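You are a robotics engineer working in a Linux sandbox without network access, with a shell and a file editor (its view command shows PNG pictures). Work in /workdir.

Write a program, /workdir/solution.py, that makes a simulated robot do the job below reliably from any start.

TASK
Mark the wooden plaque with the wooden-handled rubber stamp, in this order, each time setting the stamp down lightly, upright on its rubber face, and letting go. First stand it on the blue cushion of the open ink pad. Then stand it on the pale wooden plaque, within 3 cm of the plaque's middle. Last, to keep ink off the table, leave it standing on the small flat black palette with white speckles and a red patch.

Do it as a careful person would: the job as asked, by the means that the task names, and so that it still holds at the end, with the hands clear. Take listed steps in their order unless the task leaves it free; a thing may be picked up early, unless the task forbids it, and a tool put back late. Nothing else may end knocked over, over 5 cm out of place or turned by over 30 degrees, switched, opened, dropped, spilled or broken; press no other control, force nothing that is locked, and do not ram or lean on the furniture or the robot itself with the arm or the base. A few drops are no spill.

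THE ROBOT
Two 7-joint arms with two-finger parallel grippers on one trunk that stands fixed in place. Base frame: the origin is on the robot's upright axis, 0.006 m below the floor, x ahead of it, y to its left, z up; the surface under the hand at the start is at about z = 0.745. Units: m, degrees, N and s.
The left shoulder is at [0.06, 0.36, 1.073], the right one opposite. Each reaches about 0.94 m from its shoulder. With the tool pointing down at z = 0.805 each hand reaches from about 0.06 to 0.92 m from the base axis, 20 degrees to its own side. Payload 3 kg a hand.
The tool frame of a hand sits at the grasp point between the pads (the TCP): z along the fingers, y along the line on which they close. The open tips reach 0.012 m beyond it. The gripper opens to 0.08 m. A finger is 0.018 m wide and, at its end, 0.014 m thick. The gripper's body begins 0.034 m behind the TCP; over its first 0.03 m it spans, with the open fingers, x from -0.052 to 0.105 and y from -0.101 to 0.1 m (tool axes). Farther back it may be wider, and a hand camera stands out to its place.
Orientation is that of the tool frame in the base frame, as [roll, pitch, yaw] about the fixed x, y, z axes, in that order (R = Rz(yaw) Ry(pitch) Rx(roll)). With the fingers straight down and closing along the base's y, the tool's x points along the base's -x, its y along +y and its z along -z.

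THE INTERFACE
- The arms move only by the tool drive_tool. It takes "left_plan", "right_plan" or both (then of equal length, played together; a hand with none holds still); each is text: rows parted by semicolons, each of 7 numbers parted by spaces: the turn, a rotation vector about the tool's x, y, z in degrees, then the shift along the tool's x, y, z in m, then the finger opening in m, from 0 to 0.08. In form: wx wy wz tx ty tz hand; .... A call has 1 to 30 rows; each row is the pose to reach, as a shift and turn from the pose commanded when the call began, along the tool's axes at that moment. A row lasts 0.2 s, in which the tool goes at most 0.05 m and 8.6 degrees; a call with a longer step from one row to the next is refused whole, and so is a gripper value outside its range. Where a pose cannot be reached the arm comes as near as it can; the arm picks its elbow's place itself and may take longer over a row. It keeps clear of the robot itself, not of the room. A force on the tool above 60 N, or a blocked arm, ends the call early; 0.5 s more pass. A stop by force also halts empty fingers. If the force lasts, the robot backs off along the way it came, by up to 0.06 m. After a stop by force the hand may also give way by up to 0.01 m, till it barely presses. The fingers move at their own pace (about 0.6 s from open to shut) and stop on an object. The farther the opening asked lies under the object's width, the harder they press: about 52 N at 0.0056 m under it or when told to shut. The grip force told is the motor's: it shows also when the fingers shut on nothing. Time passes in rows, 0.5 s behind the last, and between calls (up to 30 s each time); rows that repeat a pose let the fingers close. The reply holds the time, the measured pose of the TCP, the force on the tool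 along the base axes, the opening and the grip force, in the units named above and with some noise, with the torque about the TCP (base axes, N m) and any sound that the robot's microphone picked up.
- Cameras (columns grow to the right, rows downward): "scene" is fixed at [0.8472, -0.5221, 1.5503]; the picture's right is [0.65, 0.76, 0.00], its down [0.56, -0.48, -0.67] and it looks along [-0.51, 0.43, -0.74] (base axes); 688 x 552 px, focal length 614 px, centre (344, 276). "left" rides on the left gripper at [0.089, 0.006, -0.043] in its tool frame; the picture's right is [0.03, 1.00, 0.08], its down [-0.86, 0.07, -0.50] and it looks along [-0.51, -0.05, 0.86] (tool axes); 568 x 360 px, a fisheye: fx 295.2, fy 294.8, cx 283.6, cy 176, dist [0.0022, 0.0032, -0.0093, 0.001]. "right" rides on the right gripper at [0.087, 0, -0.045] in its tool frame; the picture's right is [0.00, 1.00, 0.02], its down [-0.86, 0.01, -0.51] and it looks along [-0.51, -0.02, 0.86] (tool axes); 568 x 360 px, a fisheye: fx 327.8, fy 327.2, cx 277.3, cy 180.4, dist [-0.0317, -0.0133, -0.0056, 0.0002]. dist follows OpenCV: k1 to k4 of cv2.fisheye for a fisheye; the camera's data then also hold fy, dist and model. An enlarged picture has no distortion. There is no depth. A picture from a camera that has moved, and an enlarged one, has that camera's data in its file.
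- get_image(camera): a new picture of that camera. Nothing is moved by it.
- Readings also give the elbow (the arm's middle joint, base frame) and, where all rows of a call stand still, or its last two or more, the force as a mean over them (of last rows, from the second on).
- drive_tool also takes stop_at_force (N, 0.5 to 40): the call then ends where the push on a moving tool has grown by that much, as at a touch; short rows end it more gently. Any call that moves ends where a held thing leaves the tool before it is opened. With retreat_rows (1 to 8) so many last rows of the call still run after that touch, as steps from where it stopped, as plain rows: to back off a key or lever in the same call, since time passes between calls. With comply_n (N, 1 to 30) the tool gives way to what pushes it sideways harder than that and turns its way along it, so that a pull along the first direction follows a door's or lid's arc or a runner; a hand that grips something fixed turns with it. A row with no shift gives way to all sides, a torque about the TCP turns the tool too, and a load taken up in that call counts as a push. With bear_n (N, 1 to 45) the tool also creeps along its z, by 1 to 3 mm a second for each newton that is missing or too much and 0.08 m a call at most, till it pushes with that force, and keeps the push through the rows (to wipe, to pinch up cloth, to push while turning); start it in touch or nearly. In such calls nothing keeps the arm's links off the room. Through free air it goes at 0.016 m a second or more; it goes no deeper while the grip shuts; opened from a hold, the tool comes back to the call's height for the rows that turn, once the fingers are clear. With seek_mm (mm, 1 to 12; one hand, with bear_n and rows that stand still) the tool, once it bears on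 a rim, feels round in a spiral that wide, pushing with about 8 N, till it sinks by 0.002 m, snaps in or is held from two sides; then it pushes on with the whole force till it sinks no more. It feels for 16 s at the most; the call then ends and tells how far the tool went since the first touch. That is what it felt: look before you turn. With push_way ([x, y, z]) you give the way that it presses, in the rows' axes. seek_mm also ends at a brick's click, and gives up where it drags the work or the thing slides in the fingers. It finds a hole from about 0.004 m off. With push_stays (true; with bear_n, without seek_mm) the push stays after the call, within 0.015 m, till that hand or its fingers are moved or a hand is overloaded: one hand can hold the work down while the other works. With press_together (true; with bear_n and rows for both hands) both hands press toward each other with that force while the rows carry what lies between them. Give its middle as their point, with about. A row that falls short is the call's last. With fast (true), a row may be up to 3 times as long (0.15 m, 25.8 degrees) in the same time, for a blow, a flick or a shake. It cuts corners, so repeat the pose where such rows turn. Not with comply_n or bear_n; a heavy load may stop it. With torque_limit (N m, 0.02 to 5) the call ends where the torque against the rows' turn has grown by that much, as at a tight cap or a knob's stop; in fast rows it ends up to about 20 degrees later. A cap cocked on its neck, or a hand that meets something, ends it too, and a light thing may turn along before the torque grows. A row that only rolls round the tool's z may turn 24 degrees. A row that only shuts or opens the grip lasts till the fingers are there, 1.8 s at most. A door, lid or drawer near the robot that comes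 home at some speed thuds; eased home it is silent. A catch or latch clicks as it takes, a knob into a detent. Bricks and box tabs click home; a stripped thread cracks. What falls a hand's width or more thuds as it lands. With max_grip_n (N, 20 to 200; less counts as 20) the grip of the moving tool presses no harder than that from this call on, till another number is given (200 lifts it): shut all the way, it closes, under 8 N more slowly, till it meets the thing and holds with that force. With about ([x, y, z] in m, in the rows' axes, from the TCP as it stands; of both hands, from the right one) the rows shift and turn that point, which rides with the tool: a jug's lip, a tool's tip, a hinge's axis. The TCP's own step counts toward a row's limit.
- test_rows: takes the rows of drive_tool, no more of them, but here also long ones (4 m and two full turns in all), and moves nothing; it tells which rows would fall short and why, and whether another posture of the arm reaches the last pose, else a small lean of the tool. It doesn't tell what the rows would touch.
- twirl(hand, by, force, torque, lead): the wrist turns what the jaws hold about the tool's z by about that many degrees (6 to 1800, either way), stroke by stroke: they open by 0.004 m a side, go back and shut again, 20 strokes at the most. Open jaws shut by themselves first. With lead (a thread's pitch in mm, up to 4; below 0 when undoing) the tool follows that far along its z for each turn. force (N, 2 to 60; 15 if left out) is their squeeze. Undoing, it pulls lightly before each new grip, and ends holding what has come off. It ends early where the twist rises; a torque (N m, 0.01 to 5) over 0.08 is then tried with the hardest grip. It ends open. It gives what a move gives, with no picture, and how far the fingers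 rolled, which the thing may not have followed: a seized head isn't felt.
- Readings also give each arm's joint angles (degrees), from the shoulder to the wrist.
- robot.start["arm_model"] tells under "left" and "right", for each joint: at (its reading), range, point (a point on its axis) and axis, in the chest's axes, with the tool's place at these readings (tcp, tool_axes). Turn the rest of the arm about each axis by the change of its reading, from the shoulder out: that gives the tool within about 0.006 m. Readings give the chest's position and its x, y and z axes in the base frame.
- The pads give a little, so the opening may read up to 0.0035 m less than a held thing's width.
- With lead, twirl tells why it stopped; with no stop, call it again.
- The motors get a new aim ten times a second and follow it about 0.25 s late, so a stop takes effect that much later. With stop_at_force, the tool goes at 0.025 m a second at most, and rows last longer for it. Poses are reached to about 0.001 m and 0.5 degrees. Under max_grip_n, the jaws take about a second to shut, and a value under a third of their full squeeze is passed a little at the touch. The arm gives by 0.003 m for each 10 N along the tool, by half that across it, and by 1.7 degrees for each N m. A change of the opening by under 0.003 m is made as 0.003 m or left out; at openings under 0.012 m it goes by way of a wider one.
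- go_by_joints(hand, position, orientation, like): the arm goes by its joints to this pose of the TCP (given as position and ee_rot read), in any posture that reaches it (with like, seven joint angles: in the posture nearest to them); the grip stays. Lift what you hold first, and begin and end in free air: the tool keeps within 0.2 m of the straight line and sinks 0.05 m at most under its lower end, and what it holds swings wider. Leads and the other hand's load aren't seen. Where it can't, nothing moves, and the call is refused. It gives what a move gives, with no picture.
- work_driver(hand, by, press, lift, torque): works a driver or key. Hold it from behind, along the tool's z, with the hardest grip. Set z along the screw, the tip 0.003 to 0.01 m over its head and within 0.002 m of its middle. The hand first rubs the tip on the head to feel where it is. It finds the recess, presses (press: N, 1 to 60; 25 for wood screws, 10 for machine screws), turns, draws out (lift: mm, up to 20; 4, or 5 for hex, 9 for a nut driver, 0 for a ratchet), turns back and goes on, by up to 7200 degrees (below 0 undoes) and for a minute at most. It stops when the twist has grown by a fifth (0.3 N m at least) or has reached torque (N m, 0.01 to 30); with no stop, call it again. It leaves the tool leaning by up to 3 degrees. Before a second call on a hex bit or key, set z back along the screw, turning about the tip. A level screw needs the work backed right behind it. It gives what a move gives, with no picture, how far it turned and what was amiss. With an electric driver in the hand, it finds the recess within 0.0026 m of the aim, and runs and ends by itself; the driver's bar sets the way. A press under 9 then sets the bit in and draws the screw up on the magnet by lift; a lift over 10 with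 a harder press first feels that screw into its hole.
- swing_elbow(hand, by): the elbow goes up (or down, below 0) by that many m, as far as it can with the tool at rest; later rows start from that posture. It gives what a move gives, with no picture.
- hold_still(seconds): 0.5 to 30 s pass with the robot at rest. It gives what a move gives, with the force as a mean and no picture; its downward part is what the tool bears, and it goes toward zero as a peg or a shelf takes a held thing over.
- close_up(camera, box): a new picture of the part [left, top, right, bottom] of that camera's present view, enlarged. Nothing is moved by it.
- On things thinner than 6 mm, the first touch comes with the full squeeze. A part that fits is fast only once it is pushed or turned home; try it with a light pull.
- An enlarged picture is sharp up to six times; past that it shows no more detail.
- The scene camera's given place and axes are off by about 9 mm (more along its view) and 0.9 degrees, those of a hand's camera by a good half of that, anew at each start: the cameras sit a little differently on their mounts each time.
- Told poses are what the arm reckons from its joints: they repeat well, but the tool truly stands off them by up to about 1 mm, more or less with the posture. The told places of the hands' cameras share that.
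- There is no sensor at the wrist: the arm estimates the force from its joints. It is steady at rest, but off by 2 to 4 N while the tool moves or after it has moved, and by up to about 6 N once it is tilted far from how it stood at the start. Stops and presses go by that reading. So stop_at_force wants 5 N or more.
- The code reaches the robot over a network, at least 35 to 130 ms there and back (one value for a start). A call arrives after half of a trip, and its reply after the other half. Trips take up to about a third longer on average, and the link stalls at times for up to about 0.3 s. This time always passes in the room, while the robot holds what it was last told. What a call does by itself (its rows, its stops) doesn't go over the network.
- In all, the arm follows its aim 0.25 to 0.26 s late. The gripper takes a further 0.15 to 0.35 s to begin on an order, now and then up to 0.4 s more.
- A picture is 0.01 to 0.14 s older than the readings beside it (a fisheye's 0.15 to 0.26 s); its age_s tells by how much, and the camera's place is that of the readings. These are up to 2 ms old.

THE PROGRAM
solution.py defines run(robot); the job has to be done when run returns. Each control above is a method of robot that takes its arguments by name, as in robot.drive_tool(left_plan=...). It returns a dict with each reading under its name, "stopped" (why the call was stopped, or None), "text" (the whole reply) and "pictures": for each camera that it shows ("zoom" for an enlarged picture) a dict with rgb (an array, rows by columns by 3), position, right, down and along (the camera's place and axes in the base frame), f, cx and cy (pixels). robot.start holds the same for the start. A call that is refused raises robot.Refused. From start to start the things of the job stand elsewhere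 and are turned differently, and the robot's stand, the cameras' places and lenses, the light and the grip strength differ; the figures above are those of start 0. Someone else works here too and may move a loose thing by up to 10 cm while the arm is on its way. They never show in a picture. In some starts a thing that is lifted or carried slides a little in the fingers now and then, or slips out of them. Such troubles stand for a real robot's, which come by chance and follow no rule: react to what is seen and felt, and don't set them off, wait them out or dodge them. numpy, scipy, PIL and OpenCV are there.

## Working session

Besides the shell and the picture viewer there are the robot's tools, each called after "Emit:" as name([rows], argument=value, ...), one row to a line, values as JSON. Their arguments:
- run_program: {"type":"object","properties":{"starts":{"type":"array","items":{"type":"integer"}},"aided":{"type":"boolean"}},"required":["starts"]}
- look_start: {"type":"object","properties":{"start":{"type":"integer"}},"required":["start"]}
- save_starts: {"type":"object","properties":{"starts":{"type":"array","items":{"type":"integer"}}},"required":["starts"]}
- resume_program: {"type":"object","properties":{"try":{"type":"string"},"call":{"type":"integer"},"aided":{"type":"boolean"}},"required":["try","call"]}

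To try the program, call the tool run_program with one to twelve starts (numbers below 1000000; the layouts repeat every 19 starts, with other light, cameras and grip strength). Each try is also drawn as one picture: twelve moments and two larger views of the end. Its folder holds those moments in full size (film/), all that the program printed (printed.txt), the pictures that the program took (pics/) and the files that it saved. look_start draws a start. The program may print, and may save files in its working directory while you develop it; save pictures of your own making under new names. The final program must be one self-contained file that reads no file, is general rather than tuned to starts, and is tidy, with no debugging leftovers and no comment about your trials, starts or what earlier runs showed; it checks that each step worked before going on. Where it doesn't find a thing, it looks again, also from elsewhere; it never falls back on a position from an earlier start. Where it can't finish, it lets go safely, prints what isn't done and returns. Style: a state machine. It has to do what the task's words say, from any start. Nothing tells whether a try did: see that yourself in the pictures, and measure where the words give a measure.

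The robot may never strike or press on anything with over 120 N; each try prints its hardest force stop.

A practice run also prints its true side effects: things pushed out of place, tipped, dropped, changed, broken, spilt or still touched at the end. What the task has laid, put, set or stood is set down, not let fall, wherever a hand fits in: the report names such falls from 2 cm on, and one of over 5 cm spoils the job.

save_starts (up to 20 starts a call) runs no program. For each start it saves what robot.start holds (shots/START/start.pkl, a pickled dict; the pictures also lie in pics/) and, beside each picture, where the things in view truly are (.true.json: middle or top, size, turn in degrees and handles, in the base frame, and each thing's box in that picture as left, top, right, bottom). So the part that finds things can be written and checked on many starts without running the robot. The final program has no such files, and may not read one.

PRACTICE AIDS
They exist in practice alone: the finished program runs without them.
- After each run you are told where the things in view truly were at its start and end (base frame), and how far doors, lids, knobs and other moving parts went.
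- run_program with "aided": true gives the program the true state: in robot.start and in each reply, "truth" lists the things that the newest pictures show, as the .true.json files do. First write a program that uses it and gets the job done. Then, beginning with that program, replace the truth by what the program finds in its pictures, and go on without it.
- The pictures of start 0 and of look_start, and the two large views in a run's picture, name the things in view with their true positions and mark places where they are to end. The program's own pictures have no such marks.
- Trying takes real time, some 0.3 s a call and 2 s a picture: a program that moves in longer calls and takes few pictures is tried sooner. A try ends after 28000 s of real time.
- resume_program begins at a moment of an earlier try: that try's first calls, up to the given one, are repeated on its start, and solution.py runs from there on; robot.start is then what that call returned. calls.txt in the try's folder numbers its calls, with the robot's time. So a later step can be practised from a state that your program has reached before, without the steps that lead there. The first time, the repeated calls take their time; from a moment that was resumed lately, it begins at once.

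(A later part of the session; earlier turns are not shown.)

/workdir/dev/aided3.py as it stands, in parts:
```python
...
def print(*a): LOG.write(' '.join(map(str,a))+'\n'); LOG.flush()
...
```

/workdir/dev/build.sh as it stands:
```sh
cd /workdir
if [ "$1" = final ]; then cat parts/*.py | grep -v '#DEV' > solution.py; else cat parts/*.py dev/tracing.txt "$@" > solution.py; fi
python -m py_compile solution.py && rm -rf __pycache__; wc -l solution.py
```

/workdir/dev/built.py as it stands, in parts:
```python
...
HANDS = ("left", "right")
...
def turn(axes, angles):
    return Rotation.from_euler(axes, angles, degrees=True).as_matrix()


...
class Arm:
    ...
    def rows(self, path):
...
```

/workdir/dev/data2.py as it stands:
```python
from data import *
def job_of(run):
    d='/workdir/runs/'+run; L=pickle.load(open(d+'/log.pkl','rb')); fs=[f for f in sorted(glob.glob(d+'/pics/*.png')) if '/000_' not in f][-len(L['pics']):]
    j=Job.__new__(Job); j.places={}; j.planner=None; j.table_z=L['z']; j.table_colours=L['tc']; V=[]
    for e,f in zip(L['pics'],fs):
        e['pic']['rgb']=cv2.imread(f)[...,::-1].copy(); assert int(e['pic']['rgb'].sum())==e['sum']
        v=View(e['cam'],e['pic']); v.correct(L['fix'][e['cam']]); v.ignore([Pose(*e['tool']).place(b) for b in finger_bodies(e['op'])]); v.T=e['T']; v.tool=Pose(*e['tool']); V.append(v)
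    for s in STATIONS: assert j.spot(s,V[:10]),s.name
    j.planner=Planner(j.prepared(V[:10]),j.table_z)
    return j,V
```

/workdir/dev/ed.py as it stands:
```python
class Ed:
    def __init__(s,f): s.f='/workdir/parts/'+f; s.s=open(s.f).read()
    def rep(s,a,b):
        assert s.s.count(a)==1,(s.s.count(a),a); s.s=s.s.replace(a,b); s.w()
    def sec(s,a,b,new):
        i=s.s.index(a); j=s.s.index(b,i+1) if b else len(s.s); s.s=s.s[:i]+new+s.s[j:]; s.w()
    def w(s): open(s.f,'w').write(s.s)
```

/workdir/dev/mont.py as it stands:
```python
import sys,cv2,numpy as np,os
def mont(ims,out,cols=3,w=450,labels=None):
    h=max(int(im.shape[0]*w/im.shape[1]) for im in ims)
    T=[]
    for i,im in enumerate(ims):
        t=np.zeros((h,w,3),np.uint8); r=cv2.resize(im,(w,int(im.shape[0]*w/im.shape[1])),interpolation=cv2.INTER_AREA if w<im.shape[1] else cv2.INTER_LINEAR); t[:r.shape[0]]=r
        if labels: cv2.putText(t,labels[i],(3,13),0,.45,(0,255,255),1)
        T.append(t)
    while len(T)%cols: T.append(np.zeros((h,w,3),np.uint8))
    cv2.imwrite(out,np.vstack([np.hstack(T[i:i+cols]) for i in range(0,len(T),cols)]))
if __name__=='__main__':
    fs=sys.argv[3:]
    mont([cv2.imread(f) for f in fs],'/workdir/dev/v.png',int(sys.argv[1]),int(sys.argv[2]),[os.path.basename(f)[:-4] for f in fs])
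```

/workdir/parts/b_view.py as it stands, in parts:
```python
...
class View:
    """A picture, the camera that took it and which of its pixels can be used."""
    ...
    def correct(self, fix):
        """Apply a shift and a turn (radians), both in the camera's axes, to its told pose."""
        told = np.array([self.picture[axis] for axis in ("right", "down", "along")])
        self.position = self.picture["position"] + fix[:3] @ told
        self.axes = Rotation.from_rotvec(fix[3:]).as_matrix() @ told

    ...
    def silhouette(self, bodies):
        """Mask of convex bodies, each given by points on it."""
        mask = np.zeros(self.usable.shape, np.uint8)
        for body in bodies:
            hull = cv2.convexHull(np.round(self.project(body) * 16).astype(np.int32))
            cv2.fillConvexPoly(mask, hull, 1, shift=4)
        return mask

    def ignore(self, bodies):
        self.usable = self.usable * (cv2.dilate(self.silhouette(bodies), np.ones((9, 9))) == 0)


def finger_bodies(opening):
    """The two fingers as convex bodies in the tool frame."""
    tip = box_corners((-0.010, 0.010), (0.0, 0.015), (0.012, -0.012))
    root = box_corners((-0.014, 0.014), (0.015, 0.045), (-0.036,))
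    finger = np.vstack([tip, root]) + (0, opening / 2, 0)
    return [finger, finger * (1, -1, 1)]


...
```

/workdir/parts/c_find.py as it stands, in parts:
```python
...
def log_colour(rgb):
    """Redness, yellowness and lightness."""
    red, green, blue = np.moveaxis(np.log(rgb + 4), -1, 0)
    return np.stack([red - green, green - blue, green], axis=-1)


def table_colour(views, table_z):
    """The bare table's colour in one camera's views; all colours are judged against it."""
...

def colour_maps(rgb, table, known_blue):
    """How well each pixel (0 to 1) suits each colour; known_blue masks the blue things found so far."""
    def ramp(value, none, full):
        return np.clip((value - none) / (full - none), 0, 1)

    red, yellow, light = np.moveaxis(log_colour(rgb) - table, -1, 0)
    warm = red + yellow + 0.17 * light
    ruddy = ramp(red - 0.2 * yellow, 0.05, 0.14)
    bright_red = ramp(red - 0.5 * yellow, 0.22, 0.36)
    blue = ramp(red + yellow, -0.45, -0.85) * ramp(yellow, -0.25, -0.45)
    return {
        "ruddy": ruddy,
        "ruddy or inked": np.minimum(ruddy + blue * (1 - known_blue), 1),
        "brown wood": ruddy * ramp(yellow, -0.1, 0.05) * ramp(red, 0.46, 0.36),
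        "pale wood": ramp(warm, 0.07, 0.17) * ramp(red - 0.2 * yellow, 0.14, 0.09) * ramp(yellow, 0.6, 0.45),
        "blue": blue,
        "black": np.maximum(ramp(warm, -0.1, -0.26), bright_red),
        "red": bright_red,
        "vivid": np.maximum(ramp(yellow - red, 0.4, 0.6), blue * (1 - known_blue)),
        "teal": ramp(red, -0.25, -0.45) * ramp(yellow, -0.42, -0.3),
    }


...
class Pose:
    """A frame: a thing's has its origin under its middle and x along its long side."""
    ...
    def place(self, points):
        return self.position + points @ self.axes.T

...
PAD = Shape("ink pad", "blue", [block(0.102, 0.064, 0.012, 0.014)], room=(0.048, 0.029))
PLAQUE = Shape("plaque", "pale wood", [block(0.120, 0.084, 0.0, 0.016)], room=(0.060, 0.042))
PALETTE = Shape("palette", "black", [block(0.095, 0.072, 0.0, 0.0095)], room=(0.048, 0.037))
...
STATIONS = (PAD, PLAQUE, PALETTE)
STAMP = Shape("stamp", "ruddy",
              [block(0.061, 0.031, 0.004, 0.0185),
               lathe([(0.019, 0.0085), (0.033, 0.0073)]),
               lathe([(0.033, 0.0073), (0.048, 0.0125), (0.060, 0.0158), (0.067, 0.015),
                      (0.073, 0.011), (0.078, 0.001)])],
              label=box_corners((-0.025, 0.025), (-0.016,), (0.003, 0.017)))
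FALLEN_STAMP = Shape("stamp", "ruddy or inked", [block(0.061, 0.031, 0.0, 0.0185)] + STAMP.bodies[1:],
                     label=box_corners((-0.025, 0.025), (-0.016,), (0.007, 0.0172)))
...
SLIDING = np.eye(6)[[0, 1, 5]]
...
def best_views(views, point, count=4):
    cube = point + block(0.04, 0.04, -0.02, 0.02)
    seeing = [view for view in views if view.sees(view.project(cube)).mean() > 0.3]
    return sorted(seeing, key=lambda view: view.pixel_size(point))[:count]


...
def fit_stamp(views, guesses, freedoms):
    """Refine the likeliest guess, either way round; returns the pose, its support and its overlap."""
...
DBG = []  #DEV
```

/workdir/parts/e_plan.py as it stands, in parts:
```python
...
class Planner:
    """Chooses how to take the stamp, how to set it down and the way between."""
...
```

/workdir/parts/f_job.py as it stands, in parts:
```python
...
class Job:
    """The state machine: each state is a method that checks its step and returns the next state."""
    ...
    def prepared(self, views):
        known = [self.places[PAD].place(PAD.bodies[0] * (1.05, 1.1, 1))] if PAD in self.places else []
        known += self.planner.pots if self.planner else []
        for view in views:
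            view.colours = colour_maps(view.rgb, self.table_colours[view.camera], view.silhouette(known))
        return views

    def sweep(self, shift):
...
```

```bash
cd /workdir/dev && head -12 data.py && cat > cache.py <<'E'
from data2 import *
from multiprocessing import Pool
def load(run):
    d='/workdir/runs/'+run; L=pickle.load(open(d+'/log.pkl','rb')); fs=[f for f in sorted(glob.glob(d+'/pics/*.png')) if '/000_' not in f][-len(L['pics']):]
    V=[]
    for e,f in zip(L['pics'],fs):
        e['pic']['rgb']=cv2.imread(f)[...,::-1].copy()
        v=View(e['cam'],e['pic']); v.correct(L['fix'][e['cam']]); v.ignore([Pose(*e['tool']).place(b) for b in finger_bodies(e['op'])]); v.T=e['T']; v.tool=Pose(*e['tool']); v.op=e['op']; V.append(v)
    return L,V
def true_stamp(v):
    t=v.T.get('rubber stamp')
    return None if t is None or t['tilt']>3 else Pose(np.array(t['centre'])-(0,0,.039),turn('z',t['yaw']))
def true_plaque(v):
    t=v.T['wooden plaque']; return Pose(np.array(t['centre'])-(0,0,.008),turn('z',t['yaw']))
RUNS=sorted(f.split('/')[-2] for f in glob.glob('/workdir/runs/0*/log.pkl') if int(f.split('/')[-2][:3])>=9)
E
cat > t_sp.py <<'E'
from cache import *
def one(run):
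    try: L,V=load(run)
    except Exception as e: return []
    if 'tc' not in L: L['tc']={c:table_colour([v for v in V[:10] if v.camera==c],L['z']) for c in HANDS}
    out=[]
    for i,v in enumerate(V[10:],10):
        s=true_stamp(v)
        if s is None or 'wooden plaque' not in v.T: continue
        p=true_plaque(v)
        if np.linalg.norm(s.position[:2]-p.position[:2])>.025 or np.linalg.norm(v.tool.position[:2]-s.position[:2])>.03: continue
        ms=v.silhouette([s.place(b) for b in STAMP.bodies]); mp=v.silhouette([p.place(PLAQUE.bodies[0])])
        mp=(cv2.erode(mp,np.ones((9,9)))>0)&(cv2.dilate(ms,np.ones((15,15)))==0)&(v.usable>0); ms=(cv2.erode(ms,np.ones((7,7)))>0)&(v.usable>0)
        c=log_colour(v.rgb)-L['tc'][v.camera]
        if ms.sum()>500 and mp.sum()>500: out.append((run,i,v.camera,c[ms][::7],c[mp][::13],L['tc'][v.camera]))
    return out
if __name__=='__main__':
    R=sum(Pool(8).map(one,RUNS),[]); pickle.dump(R,open('sp.pkl','wb')); seen=set(); rows=[]
    for run,i,cam,s,p,tc in R:
        if (run.split('_')[1],cam) in seen: continue
        seen.add((run.split('_')[1],cam)); f=lambda c:c[:,0]-.2*c[:,1]
        rows.append((np.percentile(f(p),50),'%s %s S r%.2f y%.2f l%.2f f%.2f/%.2f | P r%.2f y%.2f l%.2f f%.2f/%.2f | tc %s'%(run[9:],cam[0],*np.median(s,0),*np.percentile(f(s),[25,50]),*np.median(p,0),*np.percentile(f(p),[50,90]),tc.round(2))))
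    rows.sort(); print(len(R),len(rows)); print('\n'.join(r[1] for r in rows[:6]+rows[len(rows)//2-2:len(rows)//2+2]+rows[-10:]))
E
nproc; python t_sp.py
```

```text
import sys,glob,pickle,cv2,numpy as np,types,os
np.set_printoptions(suppress=True,linewidth=200)
src=''.join(open(f).read() for f in sorted(glob.glob('/workdir/parts/*.py')))
open('/workdir/dev/built.py','w').write(src)
sys.path.insert(0,'/workdir/dev'); import built as S
from built import *
from mont import mont
RUNS=sorted(glob.glob('/workdir/runs/00[347]_*'))
def load(d):
    L=pickle.load(open(d+'/log.pkl','rb')); fs=[f for f in sorted(glob.glob(d+'/pics/*.png')) if '/000_' not in f]
    for e,f in zip(L,fs):
        e['pic']['rgb']=cv2.imread(f)[...,::-1].copy(); e['file']=f
2
231 72
157 r S r0.24 y0.27 l-0.32 f0.16/0.19 | P r0.05 y0.20 l0.42 f0.00/0.03 | tc [0.05 0.27 4.66]
88 r S r0.20 y0.31 l-0.43 f0.12/0.13 | P r0.03 y0.12 l0.52 f0.00/0.02 | tc [0.08 0.13 4.65]
8 r S r0.23 y0.26 l0.21 f0.18/0.19 | P r0.03 y0.12 l0.55 f0.01/0.03 | tc [0.1  0.25 4.5 ]
12 r S r0.19 y0.18 l0.06 f0.15/0.16 | P r0.03 y0.12 l0.52 f0.01/0.02 | tc [0.06 0.09 4.73]
81 r S r0.22 y0.33 l0.12 f0.15/0.16 | P r0.02 y0.07 l0.53 f0.01/0.03 | tc [0.05 0.08 4.71]
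18 r S r0.28 y0.23 l-0.13 f0.21/0.23 | P r0.03 y0.10 l0.51 f0.01/0.04 | tc [0.21 0.25 4.57]
141 l S r0.27 y0.37 l-0.68 f0.18/0.21 | P r0.08 y0.19 l-0.17 f0.04/0.05 | tc [0.06 0.25 4.77]
150 r S r0.21 y0.32 l0.01 f0.14/0.15 | P r0.06 y0.09 l0.56 f0.04/0.05 | tc [0.01 0.12 4.75]
15 r S r0.22 y0.29 l-0.07 f0.15/0.17 | P r0.06 y0.11 l0.46 f0.04/0.06 | tc [0.13 0.11 4.56]
101 r S r0.26 y0.19 l0.05 f0.21/0.22 | P r0.07 y0.13 l0.47 f0.04/0.07 | tc [0.08 0.08 4.64]
311 r S r0.22 y0.25 l-0.37 f0.15/0.17 | P r0.09 y0.11 l0.25 f0.06/0.08 | tc [0.04 0.22 4.82]
120 l S r0.26 y0.26 l-0.66 f0.18/0.21 | P r0.10 y0.14 l-0.17 f0.07/0.08 | tc [-0.03  0.15  4.64]
140 l S r0.22 y0.24 l0.15 f0.17/0.18 | P r0.08 y0.08 l0.35 f0.07/0.09 | tc [0.06 0.07 4.67]
140 r S r0.25 y0.30 l-0.10 f0.17/0.19 | P r0.09 y0.10 l0.37 f0.07/0.09 | tc [0.01 0.2  4.77]
101 l S r0.33 y0.25 l-0.73 f0.25/0.29 | P r0.12 y0.25 l-0.13 f0.07/0.09 | tc [0.07 0.14 4.59]
312 r S r0.26 y0.37 l-0.46 f0.18/0.19 | P r0.10 y0.14 l0.01 f0.07/0.09 | tc [0.09 0.18 4.49]
11 l S r0.24 y0.23 l-0.73 f0.17/0.20 | P r0.11 y0.18 l-0.17 f0.07/0.08 | tc [0.08 0.05 4.77]
311 l S r0.21 y0.23 l0.17 f0.16/0.17 | P r0.09 y0.10 l0.38 f0.07/0.09 | tc [0.1  0.22 4.71]
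13 l S r0.27 y0.32 l-0.50 f0.18/0.20 | P r0.12 y0.15 l-0.12 f0.09/0.10 | tc [0.04 0.01 4.55]
312 l S r0.30 y0.38 l-0.62 f0.19/0.22 | P r0.13 y0.18 l-0.07 f0.09/0.11 | tc [-0.01  0.27  4.5 ]
```

```bash
cd /workdir/dev && cat > t_dist.py <<'E'
from cache import *
def slab_pose(v,name,z):
    t=v.T.get(name); return t and Pose(np.array([*(t.get('top') or t['centre'])[:2],z]),turn('z',t['yaw']))
def one(run):
    try: L,V=load(run)
    except Exception as e: return None
    V=V[:10]; z=L['z']; tc={c:table_colour([v for v in V if v.camera==c],z) for c in HANDS}; v9=V[-1]
    P={'stamp':(STAMP,true_stamp(v9)),'plaque':(PLAQUE,slab_pose(v9,'wooden plaque',z)),'palette':(PALETTE,slab_pose(v9,'black paint palette',z)),'pad':(PAD,slab_pose(v9,'ink pad_top',z))}
    out={}
    for n,(sh,p) in P.items():
        if p is None: return None
        px=[];ring=[]
        for v in best_views(V,p.position):
            m=v.silhouette([p.place(b) for b in sh.bodies]); c=log_colour(v.rgb)-tc[v.camera]
            px.append(c[(cv2.erode(m,np.ones((7,7)))>0)&(v.usable>0)]); ring.append(c[(cv2.dilate(m,np.ones((45,45)))>0)&(cv2.dilate(m,np.ones((21,21)))==0)&(v.usable>0)])
        F=lambda c:np.median(np.stack([c[:,0]-.2*c[:,1],c[:,0]+c[:,1]+.17*c[:,2],*c.T],1),0)
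        out[n]=F(np.vstack(px)); out[n+'_ring']=F(np.vstack(ring))
    return run,out
if __name__=='__main__':
    rs={r.split('start')[1]:r for r in RUNS if not r.startswith('022')}
    R=[r for r in Pool(2).map(one,list(rs.values())) if r]; print(len(R))
    for n in R[0][1]:
        A=np.array([r[1][n] for r in R]); print(n.ljust(13),' | '.join('%s %.2f±%.3f [%.2f %.2f]'%(k,A[:,i].mean(),A[:,i].std(),A[:,i].min(),A[:,i].max()) for i,k in enumerate(['rud','warm','r','y','l'])))
    A=np.array([r[1]['stamp']-r[1]['plaque'] for r in R]); print('S-P',A.mean(0).round(3),A.std(0).round(3),A.min(0).round(3),A.max(0).round(3))
E
python t_dist.py
```

```text
42
stamp         rud 0.19±0.030 [0.13 0.25] | warm 0.50±0.062 [0.38 0.61] | r 0.25±0.029 [0.20 0.32] | y 0.31±0.058 [0.20 0.42] | l -0.41±0.221 [-0.73 0.11]
stamp_ring    rud 0.00±0.005 [-0.01 0.01] | warm -0.00±0.011 [-0.02 0.03] | r 0.01±0.009 [-0.02 0.02] | y 0.02±0.027 [-0.04 0.06] | l -0.19±0.213 [-0.42 0.38]
plaque        rud 0.03±0.018 [-0.01 0.07] | warm 0.24±0.033 [0.16 0.31] | r 0.05±0.020 [-0.00 0.10] | y 0.12±0.036 [0.07 0.23] | l 0.42±0.232 [-0.17 0.66]
plaque_ring   rud -0.00±0.003 [-0.01 0.00] | warm 0.02±0.012 [-0.02 0.04] | r -0.00±0.005 [-0.01 0.01] | y -0.01±0.015 [-0.03 0.04] | l 0.14±0.173 [-0.23 0.37]
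palette       rud -0.02±0.010 [-0.04 0.01] | warm -0.37±0.028 [-0.43 -0.30] | r -0.05±0.013 [-0.07 -0.01] | y -0.15±0.021 [-0.19 -0.11] | l -1.02±0.058 [-1.14 -0.89]
palette_ring  rud -0.00±0.002 [-0.01 0.00] | warm 0.01±0.016 [-0.01 0.05] | r 0.00±0.004 [-0.01 0.01] | y 0.03±0.022 [-0.00 0.07] | l -0.07±0.118 [-0.30 0.09]
pad           rud -0.38±0.102 [-0.60 -0.16] | warm -1.32±0.158 [-1.73 -1.00] | r -0.53±0.109 [-0.76 -0.29] | y -0.73±0.069 [-0.89 -0.60] | l -0.41±0.168 [-1.00 -0.20]
pad_ring      rud -0.00±0.004 [-0.01 0.01] | warm -0.01±0.019 [-0.10 0.02] | r -0.01±0.005 [-0.02 0.00] | y -0.01±0.009 [-0.03 0.02] | l -0.08±0.173 [-0.47 0.19]
S-P [ 0.158  0.262  0.198  0.195 -0.825] [0.037 0.064 0.039 0.057 0.383] [ 0.084  0.143  0.125  0.062 -1.217] [0.258 0.392 0.29  0.317 0.035]
```

```bash
cd /workdir && cp parts/c_find.py dev/c_find_v2.txt && cp parts/f_job.py dev/f_job_v2.txt && cd dev && cat > t_reg.py <<'E'
# offline replay of the finders on the recorded starts, with optional colour shifts of things
from t_dist import *
import time
SH={'none':{}, 'close':{'stamp':(-.04,0),'plaque':(.035,0)}, 'faint':{'stamp':(-.06,-.05),'plaque':(-.02,-.05)}, 'red':{'stamp':(.07,0),'plaque':(.05,0)}}
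def tint(v,sh,z):
    s=true_stamp(v); ms=v.silhouette([s.place(b) for b in STAMP.bodies]) if s else 0*v.usable
    p=slab_pose(v,'wooden plaque',z); mp=v.silhouette([p.place(PLAQUE.bodies[0])])*(1-ms) if p else 0*v.usable
    for n,m in(('stamp',ms),('plaque',mp)):
        if n in sh: r,y=sh[n]; v.rgb=((v.rgb+4)*np.exp((m*v.usable)[...,None]*np.array([r,0,-y]))-4).astype(np.float32)
def one(a):
    run,mode=a
    try: L,V=load(run)
    except Exception as e: return []
    z=L['z']; j=Job.__new__(Job); j.places={}; j.planner=None; j.table_z=z
    j.table_colours={c:table_colour([v for v in V[:10] if v.camera==c],z) for c in HANDS}
    for v in V[:9]: v.T=V[9].T
    for v in V: tint(v,SH[mode],z)
    out=[]; N={PAD:'ink pad_top',PLAQUE:'wooden plaque',PALETTE:'black paint palette'}
    def spot(kind,sh,true,*a):
        S.DBG.clear(); ok=j.spot(sh,*a); d=[x for x in S.DBG if np.linalg.norm(x[1][:2]-true.position[:2])<.012]
        b=max(d,key=lambda x:x[2]+x[3]) if d else (0,0,0,0); other=max([x[2]+x[3] for x in S.DBG if np.linalg.norm(x[1][:2]-true.position[:2])>.05],default=0)
        out.append((kind,run,ok,1e3*np.linalg.norm(j.places[sh].position[:2]-true.position[:2]) if ok else 0,b[2],b[3],other))
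        if not ok: j.places[sh]=true
    for sh in STATIONS:
        t=slab_pose(V[9],N[sh],z)
        if sh is PLAQUE: spot('survey '+sh.name,sh,t,V[:10])
        else: j.places[sh]=t
    spot('survey stamp',STAMP,true_stamp(V[9]),V[:10])
    j.planner=Planner(j.prepared(V[:10]),z); n=0
    for i,v in enumerate(V[10:],10):
        s=true_stamp(v)
        if s is None or np.linalg.norm(v.tool.position[:2]-s.position[:2])>.015 or v.tool.lean<150: continue
        n+=1
        if n>12: break
        on=next((sh for sh in STATIONS if np.linalg.norm(j.places[sh].position[:2]-s.position[:2])<.025),None)
        near=v.tool.position[2]-s.position[2]<.08
        pose,sup,ov=fit_stamp(j.prepared([v]),[s],SLIDING)
        out.append(('%s on %s'%('close' if near else 'hover',on.name if on else 'table'),run+':%d'%i,ov>.48 and (near or sup>.6),1e3*np.linalg.norm(pose.position-s.position),ov,sup,0))
        if on is PLAQUE and (not near or v.op<.04):
            v.ignore([s.place(b) for b in FALLEN_STAMP.bodies]); spot('plaque '+('lineup' if near else 'check'),PLAQUE,slab_pose(v,N[on],z),[v],j.places[PLAQUE].position,.12)
    return out
if __name__=='__main__':
    rs={r.split('start')[1]:r for r in RUNS[::-1] if not r.startswith('022')}
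    for mode in sys.argv[1:]:
        t=time.time(); R=sum(Pool(2).map(one,[(r,mode) for r in rs.values()]),[]); print('==',mode,'%.0fs'%(time.time()-t))
        for k in sorted({r[0] for r in R}):
            A=[r for r in R if r[0]==k]; a=np.array([r[3:] for r in A]); bad=[r[1][4:] for r in A if not r[2]]
            print('%-17s n%3d fail %2d err %4.1f | ov min %.2f p5 %.2f | sup min %.2f p5 %.2f'%(k,len(A),len(bad),a[:,0].max(),*np.percentile(a[:,1],[0,5]),*np.percentile(a[:,2],[0,5])),'| other %.2f'%a[:,3].max() if a[:,3].any() else '',*bad[:3])
E
export OMP_NUM_THREADS=1 OPENBLAS_NUM_THREADS=1; timeout 560 python t_reg.py none close
```

```text
multiprocessing.pool.RemoteTraceback: 
"""
Traceback (most recent call last):
  File "/workdir/dev/t_reg.py", line 28, in one
    spot('survey stamp',STAMP,true_stamp(V[9]),V[:10])
    ~~~~^^^^^^^^^^^^^^^^^^^^^^^^^^^^^^^^^^^^^^^^^^^^^^
  File "/workdir/dev/t_reg.py", line 20, in spot
    S.DBG.clear(); ok=j.spot(sh,*a); d=[x for x in S.DBG if np.linalg.norm(x[1][:2]-true.position[:2])<.012]
                                                                                    ^^^^^^^^^^^^^
AttributeError: 'NoneType' object has no attribute 'position'
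"""

The above exception was the direct cause of the following exception:

Traceback (most recent call last):
  File "/workdir/dev/t_reg.py", line 45, in <module>
    t=time.time(); R=sum(Pool(2).map(one,[(r,mode) for r in rs.values()]),[]); print('==',mode,'%.0fs'%(time.time()-t))
                         ~~~~~~~~~~~^^^^^^^^^^^^^^^^^^^^^^^^^^^^^^^^^^^^^
AttributeError: 'NoneType' object has no attribute 'position'
```

```bash
cd /workdir/dev && sed -i "s/    z=L\['z'\]; j=Job/    if len(V)<11 or true_stamp(V[9]) is None: return []\n    z=L['z']; j=Job/" t_reg.py && export OMP_NUM_THREADS=1 OPENBLAS_NUM_THREADS=1; timeout 560 python t_reg.py none 2>&1 | tail -15
```

```text
== none 118s
close on ink pad  n 84 fail  0 err  7.1 | ov min 0.69 p5 0.74 | sup min 0.73 p5 0.81 
close on palette  n 28 fail  0 err  6.0 | ov min 0.64 p5 0.68 | sup min 0.70 p5 0.73 
close on plaque   n 68 fail  0 err  7.7 | ov min 0.51 p5 0.59 | sup min 0.51 p5 0.74 
close on table    n 63 fail  0 err  7.6 | ov min 0.61 p5 0.68 | sup min 0.66 p5 0.80 
hover on ink pad  n 84 fail  0 err  3.4 | ov min 0.72 p5 0.76 | sup min 0.82 p5 0.88 
hover on palette  n 28 fail  0 err  2.4 | ov min 0.69 p5 0.70 | sup min 0.81 p5 0.88 
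hover on plaque   n 86 fail  1 err  3.3 | ov min 0.47 p5 0.59 | sup min 0.63 p5 0.72  start312:17
hover on table    n 63 fail  0 err  2.9 | ov min 0.69 p5 0.76 | sup min 0.84 p5 0.92 
plaque check      n 86 fail  0 err  2.8 | ov min 0.22 p5 0.39 | sup min 0.97 p5 0.99 | other 0.98
plaque lineup     n 35 fail  0 err  2.7 | ov min 0.45 p5 0.46 | sup min 0.88 p5 0.96 | other 1.00
survey plaque     n 42 fail  0 err  3.6 | ov min 0.64 p5 0.81 | sup min 0.91 p5 0.94 
survey stamp      n 42 fail  0 err  4.6 | ov min 0.75 p5 0.76 | sup min 0.90 p5 0.91 | other 1.40
```

```bash
cd /workdir && python - <<'E'
import sys; sys.path.insert(0,'dev')
from ed import Ed
e=Ed('c_find.py')
e.rep('''def colour_maps(rgb, table, known_blue):
    """How well each pixel (0 to 1) suits each colour; known_blue masks the blue things found so far."""
''','''def colour_maps(rgb, table, known_blue, plaque):
    """How well each pixel (0 to 1) suits each colour.

    known_blue and plaque mask those things, once found. The plaque's wood can be nearly
    as ruddy as the stamp's, so in front of it the stamp is judged against its own tint.
    """
''')
e.rep('''    ruddy = ramp(red - 0.2 * yellow, 0.05, 0.14)
''','''    tint = red - 0.2 * yellow
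    backdrop = plaque * np.percentile(tint[plaque > 0], 30) if plaque.any() else 0
    ruddy = ramp(tint, np.maximum(backdrop + 0.03, 0.045), np.maximum(backdrop + 0.08, 0.115))
''')
e.rep('''ramp(warm, 0.07, 0.17) * ramp(red - 0.2 * yellow, 0.14, 0.09)''','''ramp(warm, 0.06, 0.14) * ramp(tint, 0.2, 0.13)''')
e=Ed('f_job.py')
e.sec('        known = [self.places[PAD]','        return views\n','''        blue = [self.places[PAD].place(PAD.bodies[0] * (1.05, 1.1, 1))] if PAD in self.places else []
        blue += self.planner.pots if self.planner else []
        plaque = [self.places[PLAQUE].place(PLAQUE.bodies[0] * 1.06)] if PLAQUE in self.places else []
        for view in views:
            view.colours = colour_maps(view.rgb, self.table_colours[view.camera],
                                       view.silhouette(blue), view.silhouette(plaque) * view.usable)
''')
E
cd dev; export OMP_NUM_THREADS=1 OPENBLAS_NUM_THREADS=1; timeout 570 python t_reg.py none close 2>&1 | tail -30
```

```text
== none 120s
close on ink pad  n 84 fail  0 err  7.7 | ov min 0.66 p5 0.76 | sup min 0.73 p5 0.84 
close on palette  n 28 fail  0 err  5.8 | ov min 0.62 p5 0.67 | sup min 0.70 p5 0.74 
close on plaque   n 68 fail  0 err  7.6 | ov min 0.69 p5 0.74 | sup min 0.75 p5 0.83 
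close on table    n 63 fail  0 err  7.2 | ov min 0.61 p5 0.68 | sup min 0.60 p5 0.82 
hover on ink pad  n 84 fail  0 err  3.2 | ov min 0.69 p5 0.78 | sup min 0.88 p5 0.90 
hover on palette  n 28 fail  0 err  2.9 | ov min 0.67 p5 0.70 | sup min 0.80 p5 0.85 
hover on plaque   n 86 fail  0 err  3.2 | ov min 0.78 p5 0.82 | sup min 0.78 p5 0.90 
hover on table    n 63 fail  0 err  2.9 | ov min 0.77 p5 0.79 | sup min 0.84 p5 0.93 
plaque check      n 86 fail  0 err  2.7 | ov min 0.23 p5 0.41 | sup min 0.97 p5 0.99 | other 1.02
plaque lineup     n 35 fail  0 err  2.5 | ov min 0.47 p5 0.48 | sup min 0.84 p5 0.97 | other 0.93
survey plaque     n 42 fail  0 err  3.5 | ov min 0.83 p5 0.84 | sup min 0.89 p5 0.95 
survey stamp      n 42 fail  0 err  4.6 | ov min 0.75 p5 0.76 | sup min 0.89 p5 0.92 | other 1.35
== close 121s
close on ink pad  n 84 fail  0 err  7.0 | ov min 0.60 p5 0.66 | sup min 0.67 p5 0.81 
close on palette  n 28 fail  0 err  4.9 | ov min 0.58 p5 0.62 | sup min 0.73 p5 0.75 
close on plaque   n 68 fail  9 err  7.7 | ov min 0.21 p5 0.40 | sup min 0.20 p5 0.55  start88:45 start150:22 start150:25
close on table    n 63 fail  1 err  7.5 | ov min 0.46 p5 0.53 | sup min 0.64 p5 0.69  start311:11
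hover on ink pad  n 84 fail  0 err  3.5 | ov min 0.66 p5 0.70 | sup min 0.85 p5 0.89 
hover on palette  n 28 fail  0 err  2.9 | ov min 0.56 p5 0.61 | sup min 0.79 p5 0.84 
hover on plaque   n 86 fail 23 err  7.8 | ov min 0.08 p5 0.25 | sup min 0.06 p5 0.33  start312:18 start312:19 start312:20
hover on table    n 63 fail  2 err  3.4 | ov min 0.44 p5 0.58 | sup min 0.60 p5 0.83  start84:10 start88:49
plaque check      n 86 fail  0 err  2.6 | ov min 0.24 p5 0.42 | sup min 0.98 p5 0.99 | other 1.03
plaque lineup     n 35 fail  0 err  2.2 | ov min 0.46 p5 0.48 | sup min 0.89 p5 0.97 | other 0.54
survey plaque     n 42 fail  0 err  3.1 | ov min 0.82 p5 0.85 | sup min 0.93 p5 0.96 
survey stamp      n 42 fail  1 err  5.5 | ov min 0.57 p5 0.64 | sup min 0.73 p5 0.84 | other 1.35 start84
```

```bash
cd /workdir && cp parts/c_find.py dev/c_find_v3.txt && python - <<'E'
import sys; sys.path.insert(0,'dev')
from ed import Ed
e=Ed('c_find.py')
e.sec('    red, yellow, light = np.moveaxis(log_colour(rgb) - table','    bright_red = ','''    def ramp_past_plaque(value, none, full):
        backdrop = plaque * np.percentile(value[plaque > 0], 30) if plaque.any() else 0
        return ramp(value, np.maximum(backdrop + 0.035, none), np.maximum(backdrop + 0.08, full))

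    red, yellow, light = np.moveaxis(log_colour(rgb) - table, -1, 0)
    warm = red + yellow + 0.17 * light
    tan = red + 0.25 * yellow + 0.06 * light
    rosy = red - 0.2 * yellow
    ruddy = np.maximum(ramp_past_plaque(rosy, 0.05, 0.125),
                       ramp_past_plaque(tan, 0.11, 0.18) * ramp(rosy, 0.02, 0.06))
''')
e.rep("ramp(tint, 0.2, 0.13)","ramp(rosy, 0.2, 0.13)")
E
cd dev; export OMP_NUM_THREADS=1 OPENBLAS_NUM_THREADS=1; timeout 575 python t_reg.py none close faint red 2>&1 | grep -v "^plaque.*fail  0" | cut -c1-135
```

```text
== none 127s
close on ink pad  n 84 fail  0 err  7.7 | ov min 0.67 p5 0.76 | sup min 0.70 p5 0.84 
close on palette  n 28 fail  0 err  5.7 | ov min 0.64 p5 0.68 | sup min 0.70 p5 0.75 
close on plaque   n 68 fail  0 err  6.1 | ov min 0.68 p5 0.73 | sup min 0.76 p5 0.80 
close on table    n 63 fail  0 err  7.6 | ov min 0.62 p5 0.68 | sup min 0.65 p5 0.81 
hover on ink pad  n 84 fail  0 err  3.4 | ov min 0.73 p5 0.77 | sup min 0.82 p5 0.89 
hover on palette  n 28 fail  0 err  2.5 | ov min 0.68 p5 0.70 | sup min 0.83 p5 0.86 
hover on plaque   n 86 fail  0 err  3.2 | ov min 0.78 p5 0.80 | sup min 0.80 p5 0.90 
hover on table    n 63 fail  0 err  2.9 | ov min 0.78 p5 0.80 | sup min 0.84 p5 0.93 
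survey plaque     n 42 fail  0 err  3.5 | ov min 0.83 p5 0.84 | sup min 0.89 p5 0.95 
survey stamp      n 42 fail  0 err  4.6 | ov min 0.76 p5 0.76 | sup min 0.89 p5 0.91 | other 1.33
== close 131s
close on ink pad  n 84 fail  0 err  7.0 | ov min 0.66 p5 0.73 | sup min 0.68 p5 0.82 
close on palette  n 28 fail  0 err  6.3 | ov min 0.63 p5 0.66 | sup min 0.75 p5 0.76 
close on plaque   n 68 fail  0 err  8.2 | ov min 0.63 p5 0.66 | sup min 0.65 p5 0.71 
close on table    n 63 fail  0 err  6.9 | ov min 0.60 p5 0.64 | sup min 0.73 p5 0.80 
hover on ink pad  n 84 fail  0 err  3.5 | ov min 0.71 p5 0.74 | sup min 0.87 p5 0.88 
hover on palette  n 28 fail  0 err  2.6 | ov min 0.67 p5 0.69 | sup min 0.79 p5 0.85 
hover on plaque   n 86 fail  0 err  4.1 | ov min 0.58 p5 0.65 | sup min 0.68 p5 0.80 
hover on table    n 63 fail  0 err  3.2 | ov min 0.73 p5 0.78 | sup min 0.85 p5 0.88 
survey plaque     n 42 fail  0 err  3.1 | ov min 0.82 p5 0.85 | sup min 0.93 p5 0.96 
survey stamp      n 42 fail  0 err  5.3 | ov min 0.73 p5 0.73 | sup min 0.85 p5 0.86 | other 1.33
== faint 133s
close on ink pad  n 84 fail  0 err  8.7 | ov min 0.66 p5 0.69 | sup min 0.62 p5 0.77 
close on palette  n 28 fail  0 err  4.4 | ov min 0.64 p5 0.65 | sup min 0.58 p5 0.68 
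close on plaque   n 68 fail  0 err  8.4 | ov min 0.63 p5 0.69 | sup min 0.64 p5 0.74 
close on table    n 63 fail  0 err  6.6 | ov min 0.59 p5 0.63 | sup min 0.67 p5 0.82 
hover on ink pad  n 84 fail  0 err  3.5 | ov min 0.69 p5 0.72 | sup min 0.81 p5 0.86 
hover on palette  n 28 fail  0 err  2.7 | ov min 0.65 p5 0.67 | sup min 0.80 p5 0.84 
hover on plaque   n 86 fail  0 err  3.8 | ov min 0.73 p5 0.75 | sup min 0.81 p5 0.86 
hover on table    n 63 fail  0 err  3.6 | ov min 0.64 p5 0.75 | sup min 0.80 p5 0.82 
plaque check      n 86 fail 13 err  3.4 | ov min 0.00 p5 0.00 | sup min 0.00 p5 0.00 | other 1.12 start87 start87 start87
survey plaque     n 42 fail  3 err  4.6 | ov min 0.00 p5 0.01 | sup min 0.00 p5 0.04  start87 start81 start85
survey stamp      n 42 fail  0 err  5.9 | ov min 0.66 p5 0.70 | sup min 0.82 p5 0.83 | other 1.33
== red 138s
close on ink pad  n 84 fail  0 err  6.3 | ov min 0.68 p5 0.77 | sup min 0.81 p5 0.85 
close on palette  n 28 fail  0 err  7.7 | ov min 0.68 p5 0.70 | sup min 0.66 p5 0.68 
close on plaque   n 68 fail  0 err  6.7 | ov min 0.67 p5 0.74 | sup min 0.79 p5 0.85 
close on table    n 63 fail  0 err  5.6 | ov min 0.66 p5 0.72 | sup min 0.73 p5 0.83 
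hover on ink pad  n 84 fail  0 err  2.4 | ov min 0.74 p5 0.78 | sup min 0.81 p5 0.91 
hover on palette  n 28 fail  0 err  1.5 | ov min 0.71 p5 0.72 | sup min 0.75 p5 0.77 
hover on plaque   n 86 fail  0 err  3.4 | ov min 0.76 p5 0.82 | sup min 0.77 p5 0.84 
hover on table    n 63 fail  0 err  2.1 | ov min 0.80 p5 0.82 | sup min 0.85 p5 0.91 
survey plaque     n 42 fail  0 err  2.8 | ov min 0.82 p5 0.84 | sup min 0.93 p5 0.96 
survey stamp      n 42 fail  0 err  3.1 | ov min 0.79 p5 0.80 | sup min 0.89 p5 0.89 | other 1.33
```

```bash
cd /workdir && sed -i 's/ramp(warm, 0.06, 0.14)/ramp(warm, 0.05, 0.12)/' parts/c_find.py && cd dev && export OMP_NUM_THREADS=1 OPENBLAS_NUM_THREADS=1; timeout 575 python t_reg.py none faint 2>&1 | grep -E "^(==|plaque|survey)" | cut -c1-135
```

```text
== none 125s
plaque check      n 86 fail  0 err  2.7 | ov min 0.23 p5 0.42 | sup min 0.97 p5 0.99 | other 1.02
plaque lineup     n 35 fail  0 err  2.4 | ov min 0.47 p5 0.47 | sup min 0.83 p5 0.97 | other 0.97
survey plaque     n 42 fail  0 err  3.4 | ov min 0.81 p5 0.84 | sup min 0.87 p5 0.95 
survey stamp      n 42 fail  0 err  4.6 | ov min 0.76 p5 0.76 | sup min 0.89 p5 0.91 | other 1.33
== faint 126s
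plaque check      n 86 fail  6 err  3.3 | ov min 0.00 p5 0.00 | sup min 0.00 p5 0.00 | other 1.14 start87 start87 start81
plaque lineup     n 35 fail  0 err  3.7 | ov min 0.41 p5 0.45 | sup min 0.83 p5 0.96 | other 0.92
survey plaque     n 42 fail  1 err  4.5 | ov min 0.00 p5 0.54 | sup min 0.00 p5 0.80  start87
survey stamp      n 42 fail  0 err  5.9 | ov min 0.66 p5 0.70 | sup min 0.82 p5 0.83 | other 1.33
```

```bash
cd /workdir/dev && cat > t_seek2.py <<'E'
from data2 import *
from multiprocessing import Pool
import re
def one(run):
    j,V=job_of(run); out=[]; pic=0
    for l in open(f'/workdir/runs/{run}/log.txt'):
        if l.startswith('  pic'): pic=int(l.split()[1])
        m=re.match(r'  SPOT stamp (\w+) 3 ',l)
        if m and len(out)<7:
            t=V[pic].T['rubber stamp']; S.DBG.clear(); ok=j.spot(STAMP,V[pic-2:pic+1],V[pic].tool.position)
            b=max(S.DBG,key=lambda x:x[2]+x[3],default=(0,0,0,0))
            out.append((run,pic,m[1],ok,1e3*np.linalg.norm(j.places[STAMP].place(np.array([0,0,.039]))-t['centre']) if ok else 0,b[2],b[3],t['tilt']))
    return out
if __name__=='__main__':
    R=sum(Pool(2).map(one,[d.split('/')[-1] for d in sorted(glob.glob('/workdir/runs/0*')) if d.split('/')[-1][:3] in('017','019','020','021','024')]),[])
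    a=np.array([r[4:7] for r in R]); print(len(R),'found',sum(r[3] for r in R),'before',sum(r[2]=='True' for r in R),'err max',a[:,0].max().round(1),'ov',np.percentile(a[:,1],[0,5,50]).round(2),'sup',np.percentile(a[:,2],[0,5,50]).round(2))
    for r in R:
        if not r[3] or r[4]>6: print(r)
E
export OMP_NUM_THREADS=1 OPENBLAS_NUM_THREADS=1; timeout 570 python t_seek2.py
```

```text
82 found 82 before 77 err max 12.9 ov [0.67 0.71 0.8 ] sup [0.75 0.85 0.95]
('017_start9', 14, 'False', True, np.float64(12.896571261293516), np.float64(0.817102976522805), np.float64(0.9307692307692308), 23)
```

```bash
cd /workdir && sh dev/build.sh final && awk 'length>120' solution.py; sed -n '/^def colour_maps/,/^    }/p' solution.py; md5sum solution.py
```

```text
1220 solution.py
def colour_maps(rgb, table, known_blue, plaque):
    """How well each pixel (0 to 1) suits each colour.

    known_blue and plaque mask those things, once found. The plaque's wood can be nearly
    as ruddy as the stamp's, so in front of it the stamp is judged against its own tint.
    """
    def ramp(value, none, full):
        return np.clip((value - none) / (full - none), 0, 1)

    def ramp_past_plaque(value, none, full):
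        backdrop = plaque * np.percentile(value[plaque > 0], 30) if plaque.any() else 0
        return ramp(value, np.maximum(backdrop + 0.035, none), np.maximum(backdrop + 0.08, full))

    red, yellow, light = np.moveaxis(log_colour(rgb) - table, -1, 0)
    warm = red + yellow + 0.17 * light
    tan = red + 0.25 * yellow + 0.06 * light
    rosy = red - 0.2 * yellow
    ruddy = np.maximum(ramp_past_plaque(rosy, 0.05, 0.125),
                       ramp_past_plaque(tan, 0.11, 0.18) * ramp(rosy, 0.02, 0.06))
    bright_red = ramp(red - 0.5 * yellow, 0.22, 0.36)
    blue = ramp(red + yellow, -0.45, -0.85) * ramp(yellow, -0.25, -0.45)
    return {
        "ruddy": ruddy,
        "ruddy or inked": np.minimum(ruddy + blue * (1 - known_blue), 1),
        "brown wood": ruddy * ramp(yellow, -0.1, 0.05) * ramp(red, 0.46, 0.36),
        "pale wood": ramp(warm, 0.05, 0.12) * ramp(rosy, 0.2, 0.13) * ramp(yellow, 0.6, 0.45),
        "blue": blue,
        "black": np.maximum(ramp(warm, -0.1, -0.26), bright_red),
        "red": bright_red,
        "vivid": np.maximum(ramp(yellow - red, 0.4, 0.6), blue * (1 - known_blue)),
        "teal": ramp(red, -0.25, -0.45) * ramp(yellow, -0.42, -0.3),
    }
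9018ed1082f4eb707e4e4a30dc657844  solution.py
```

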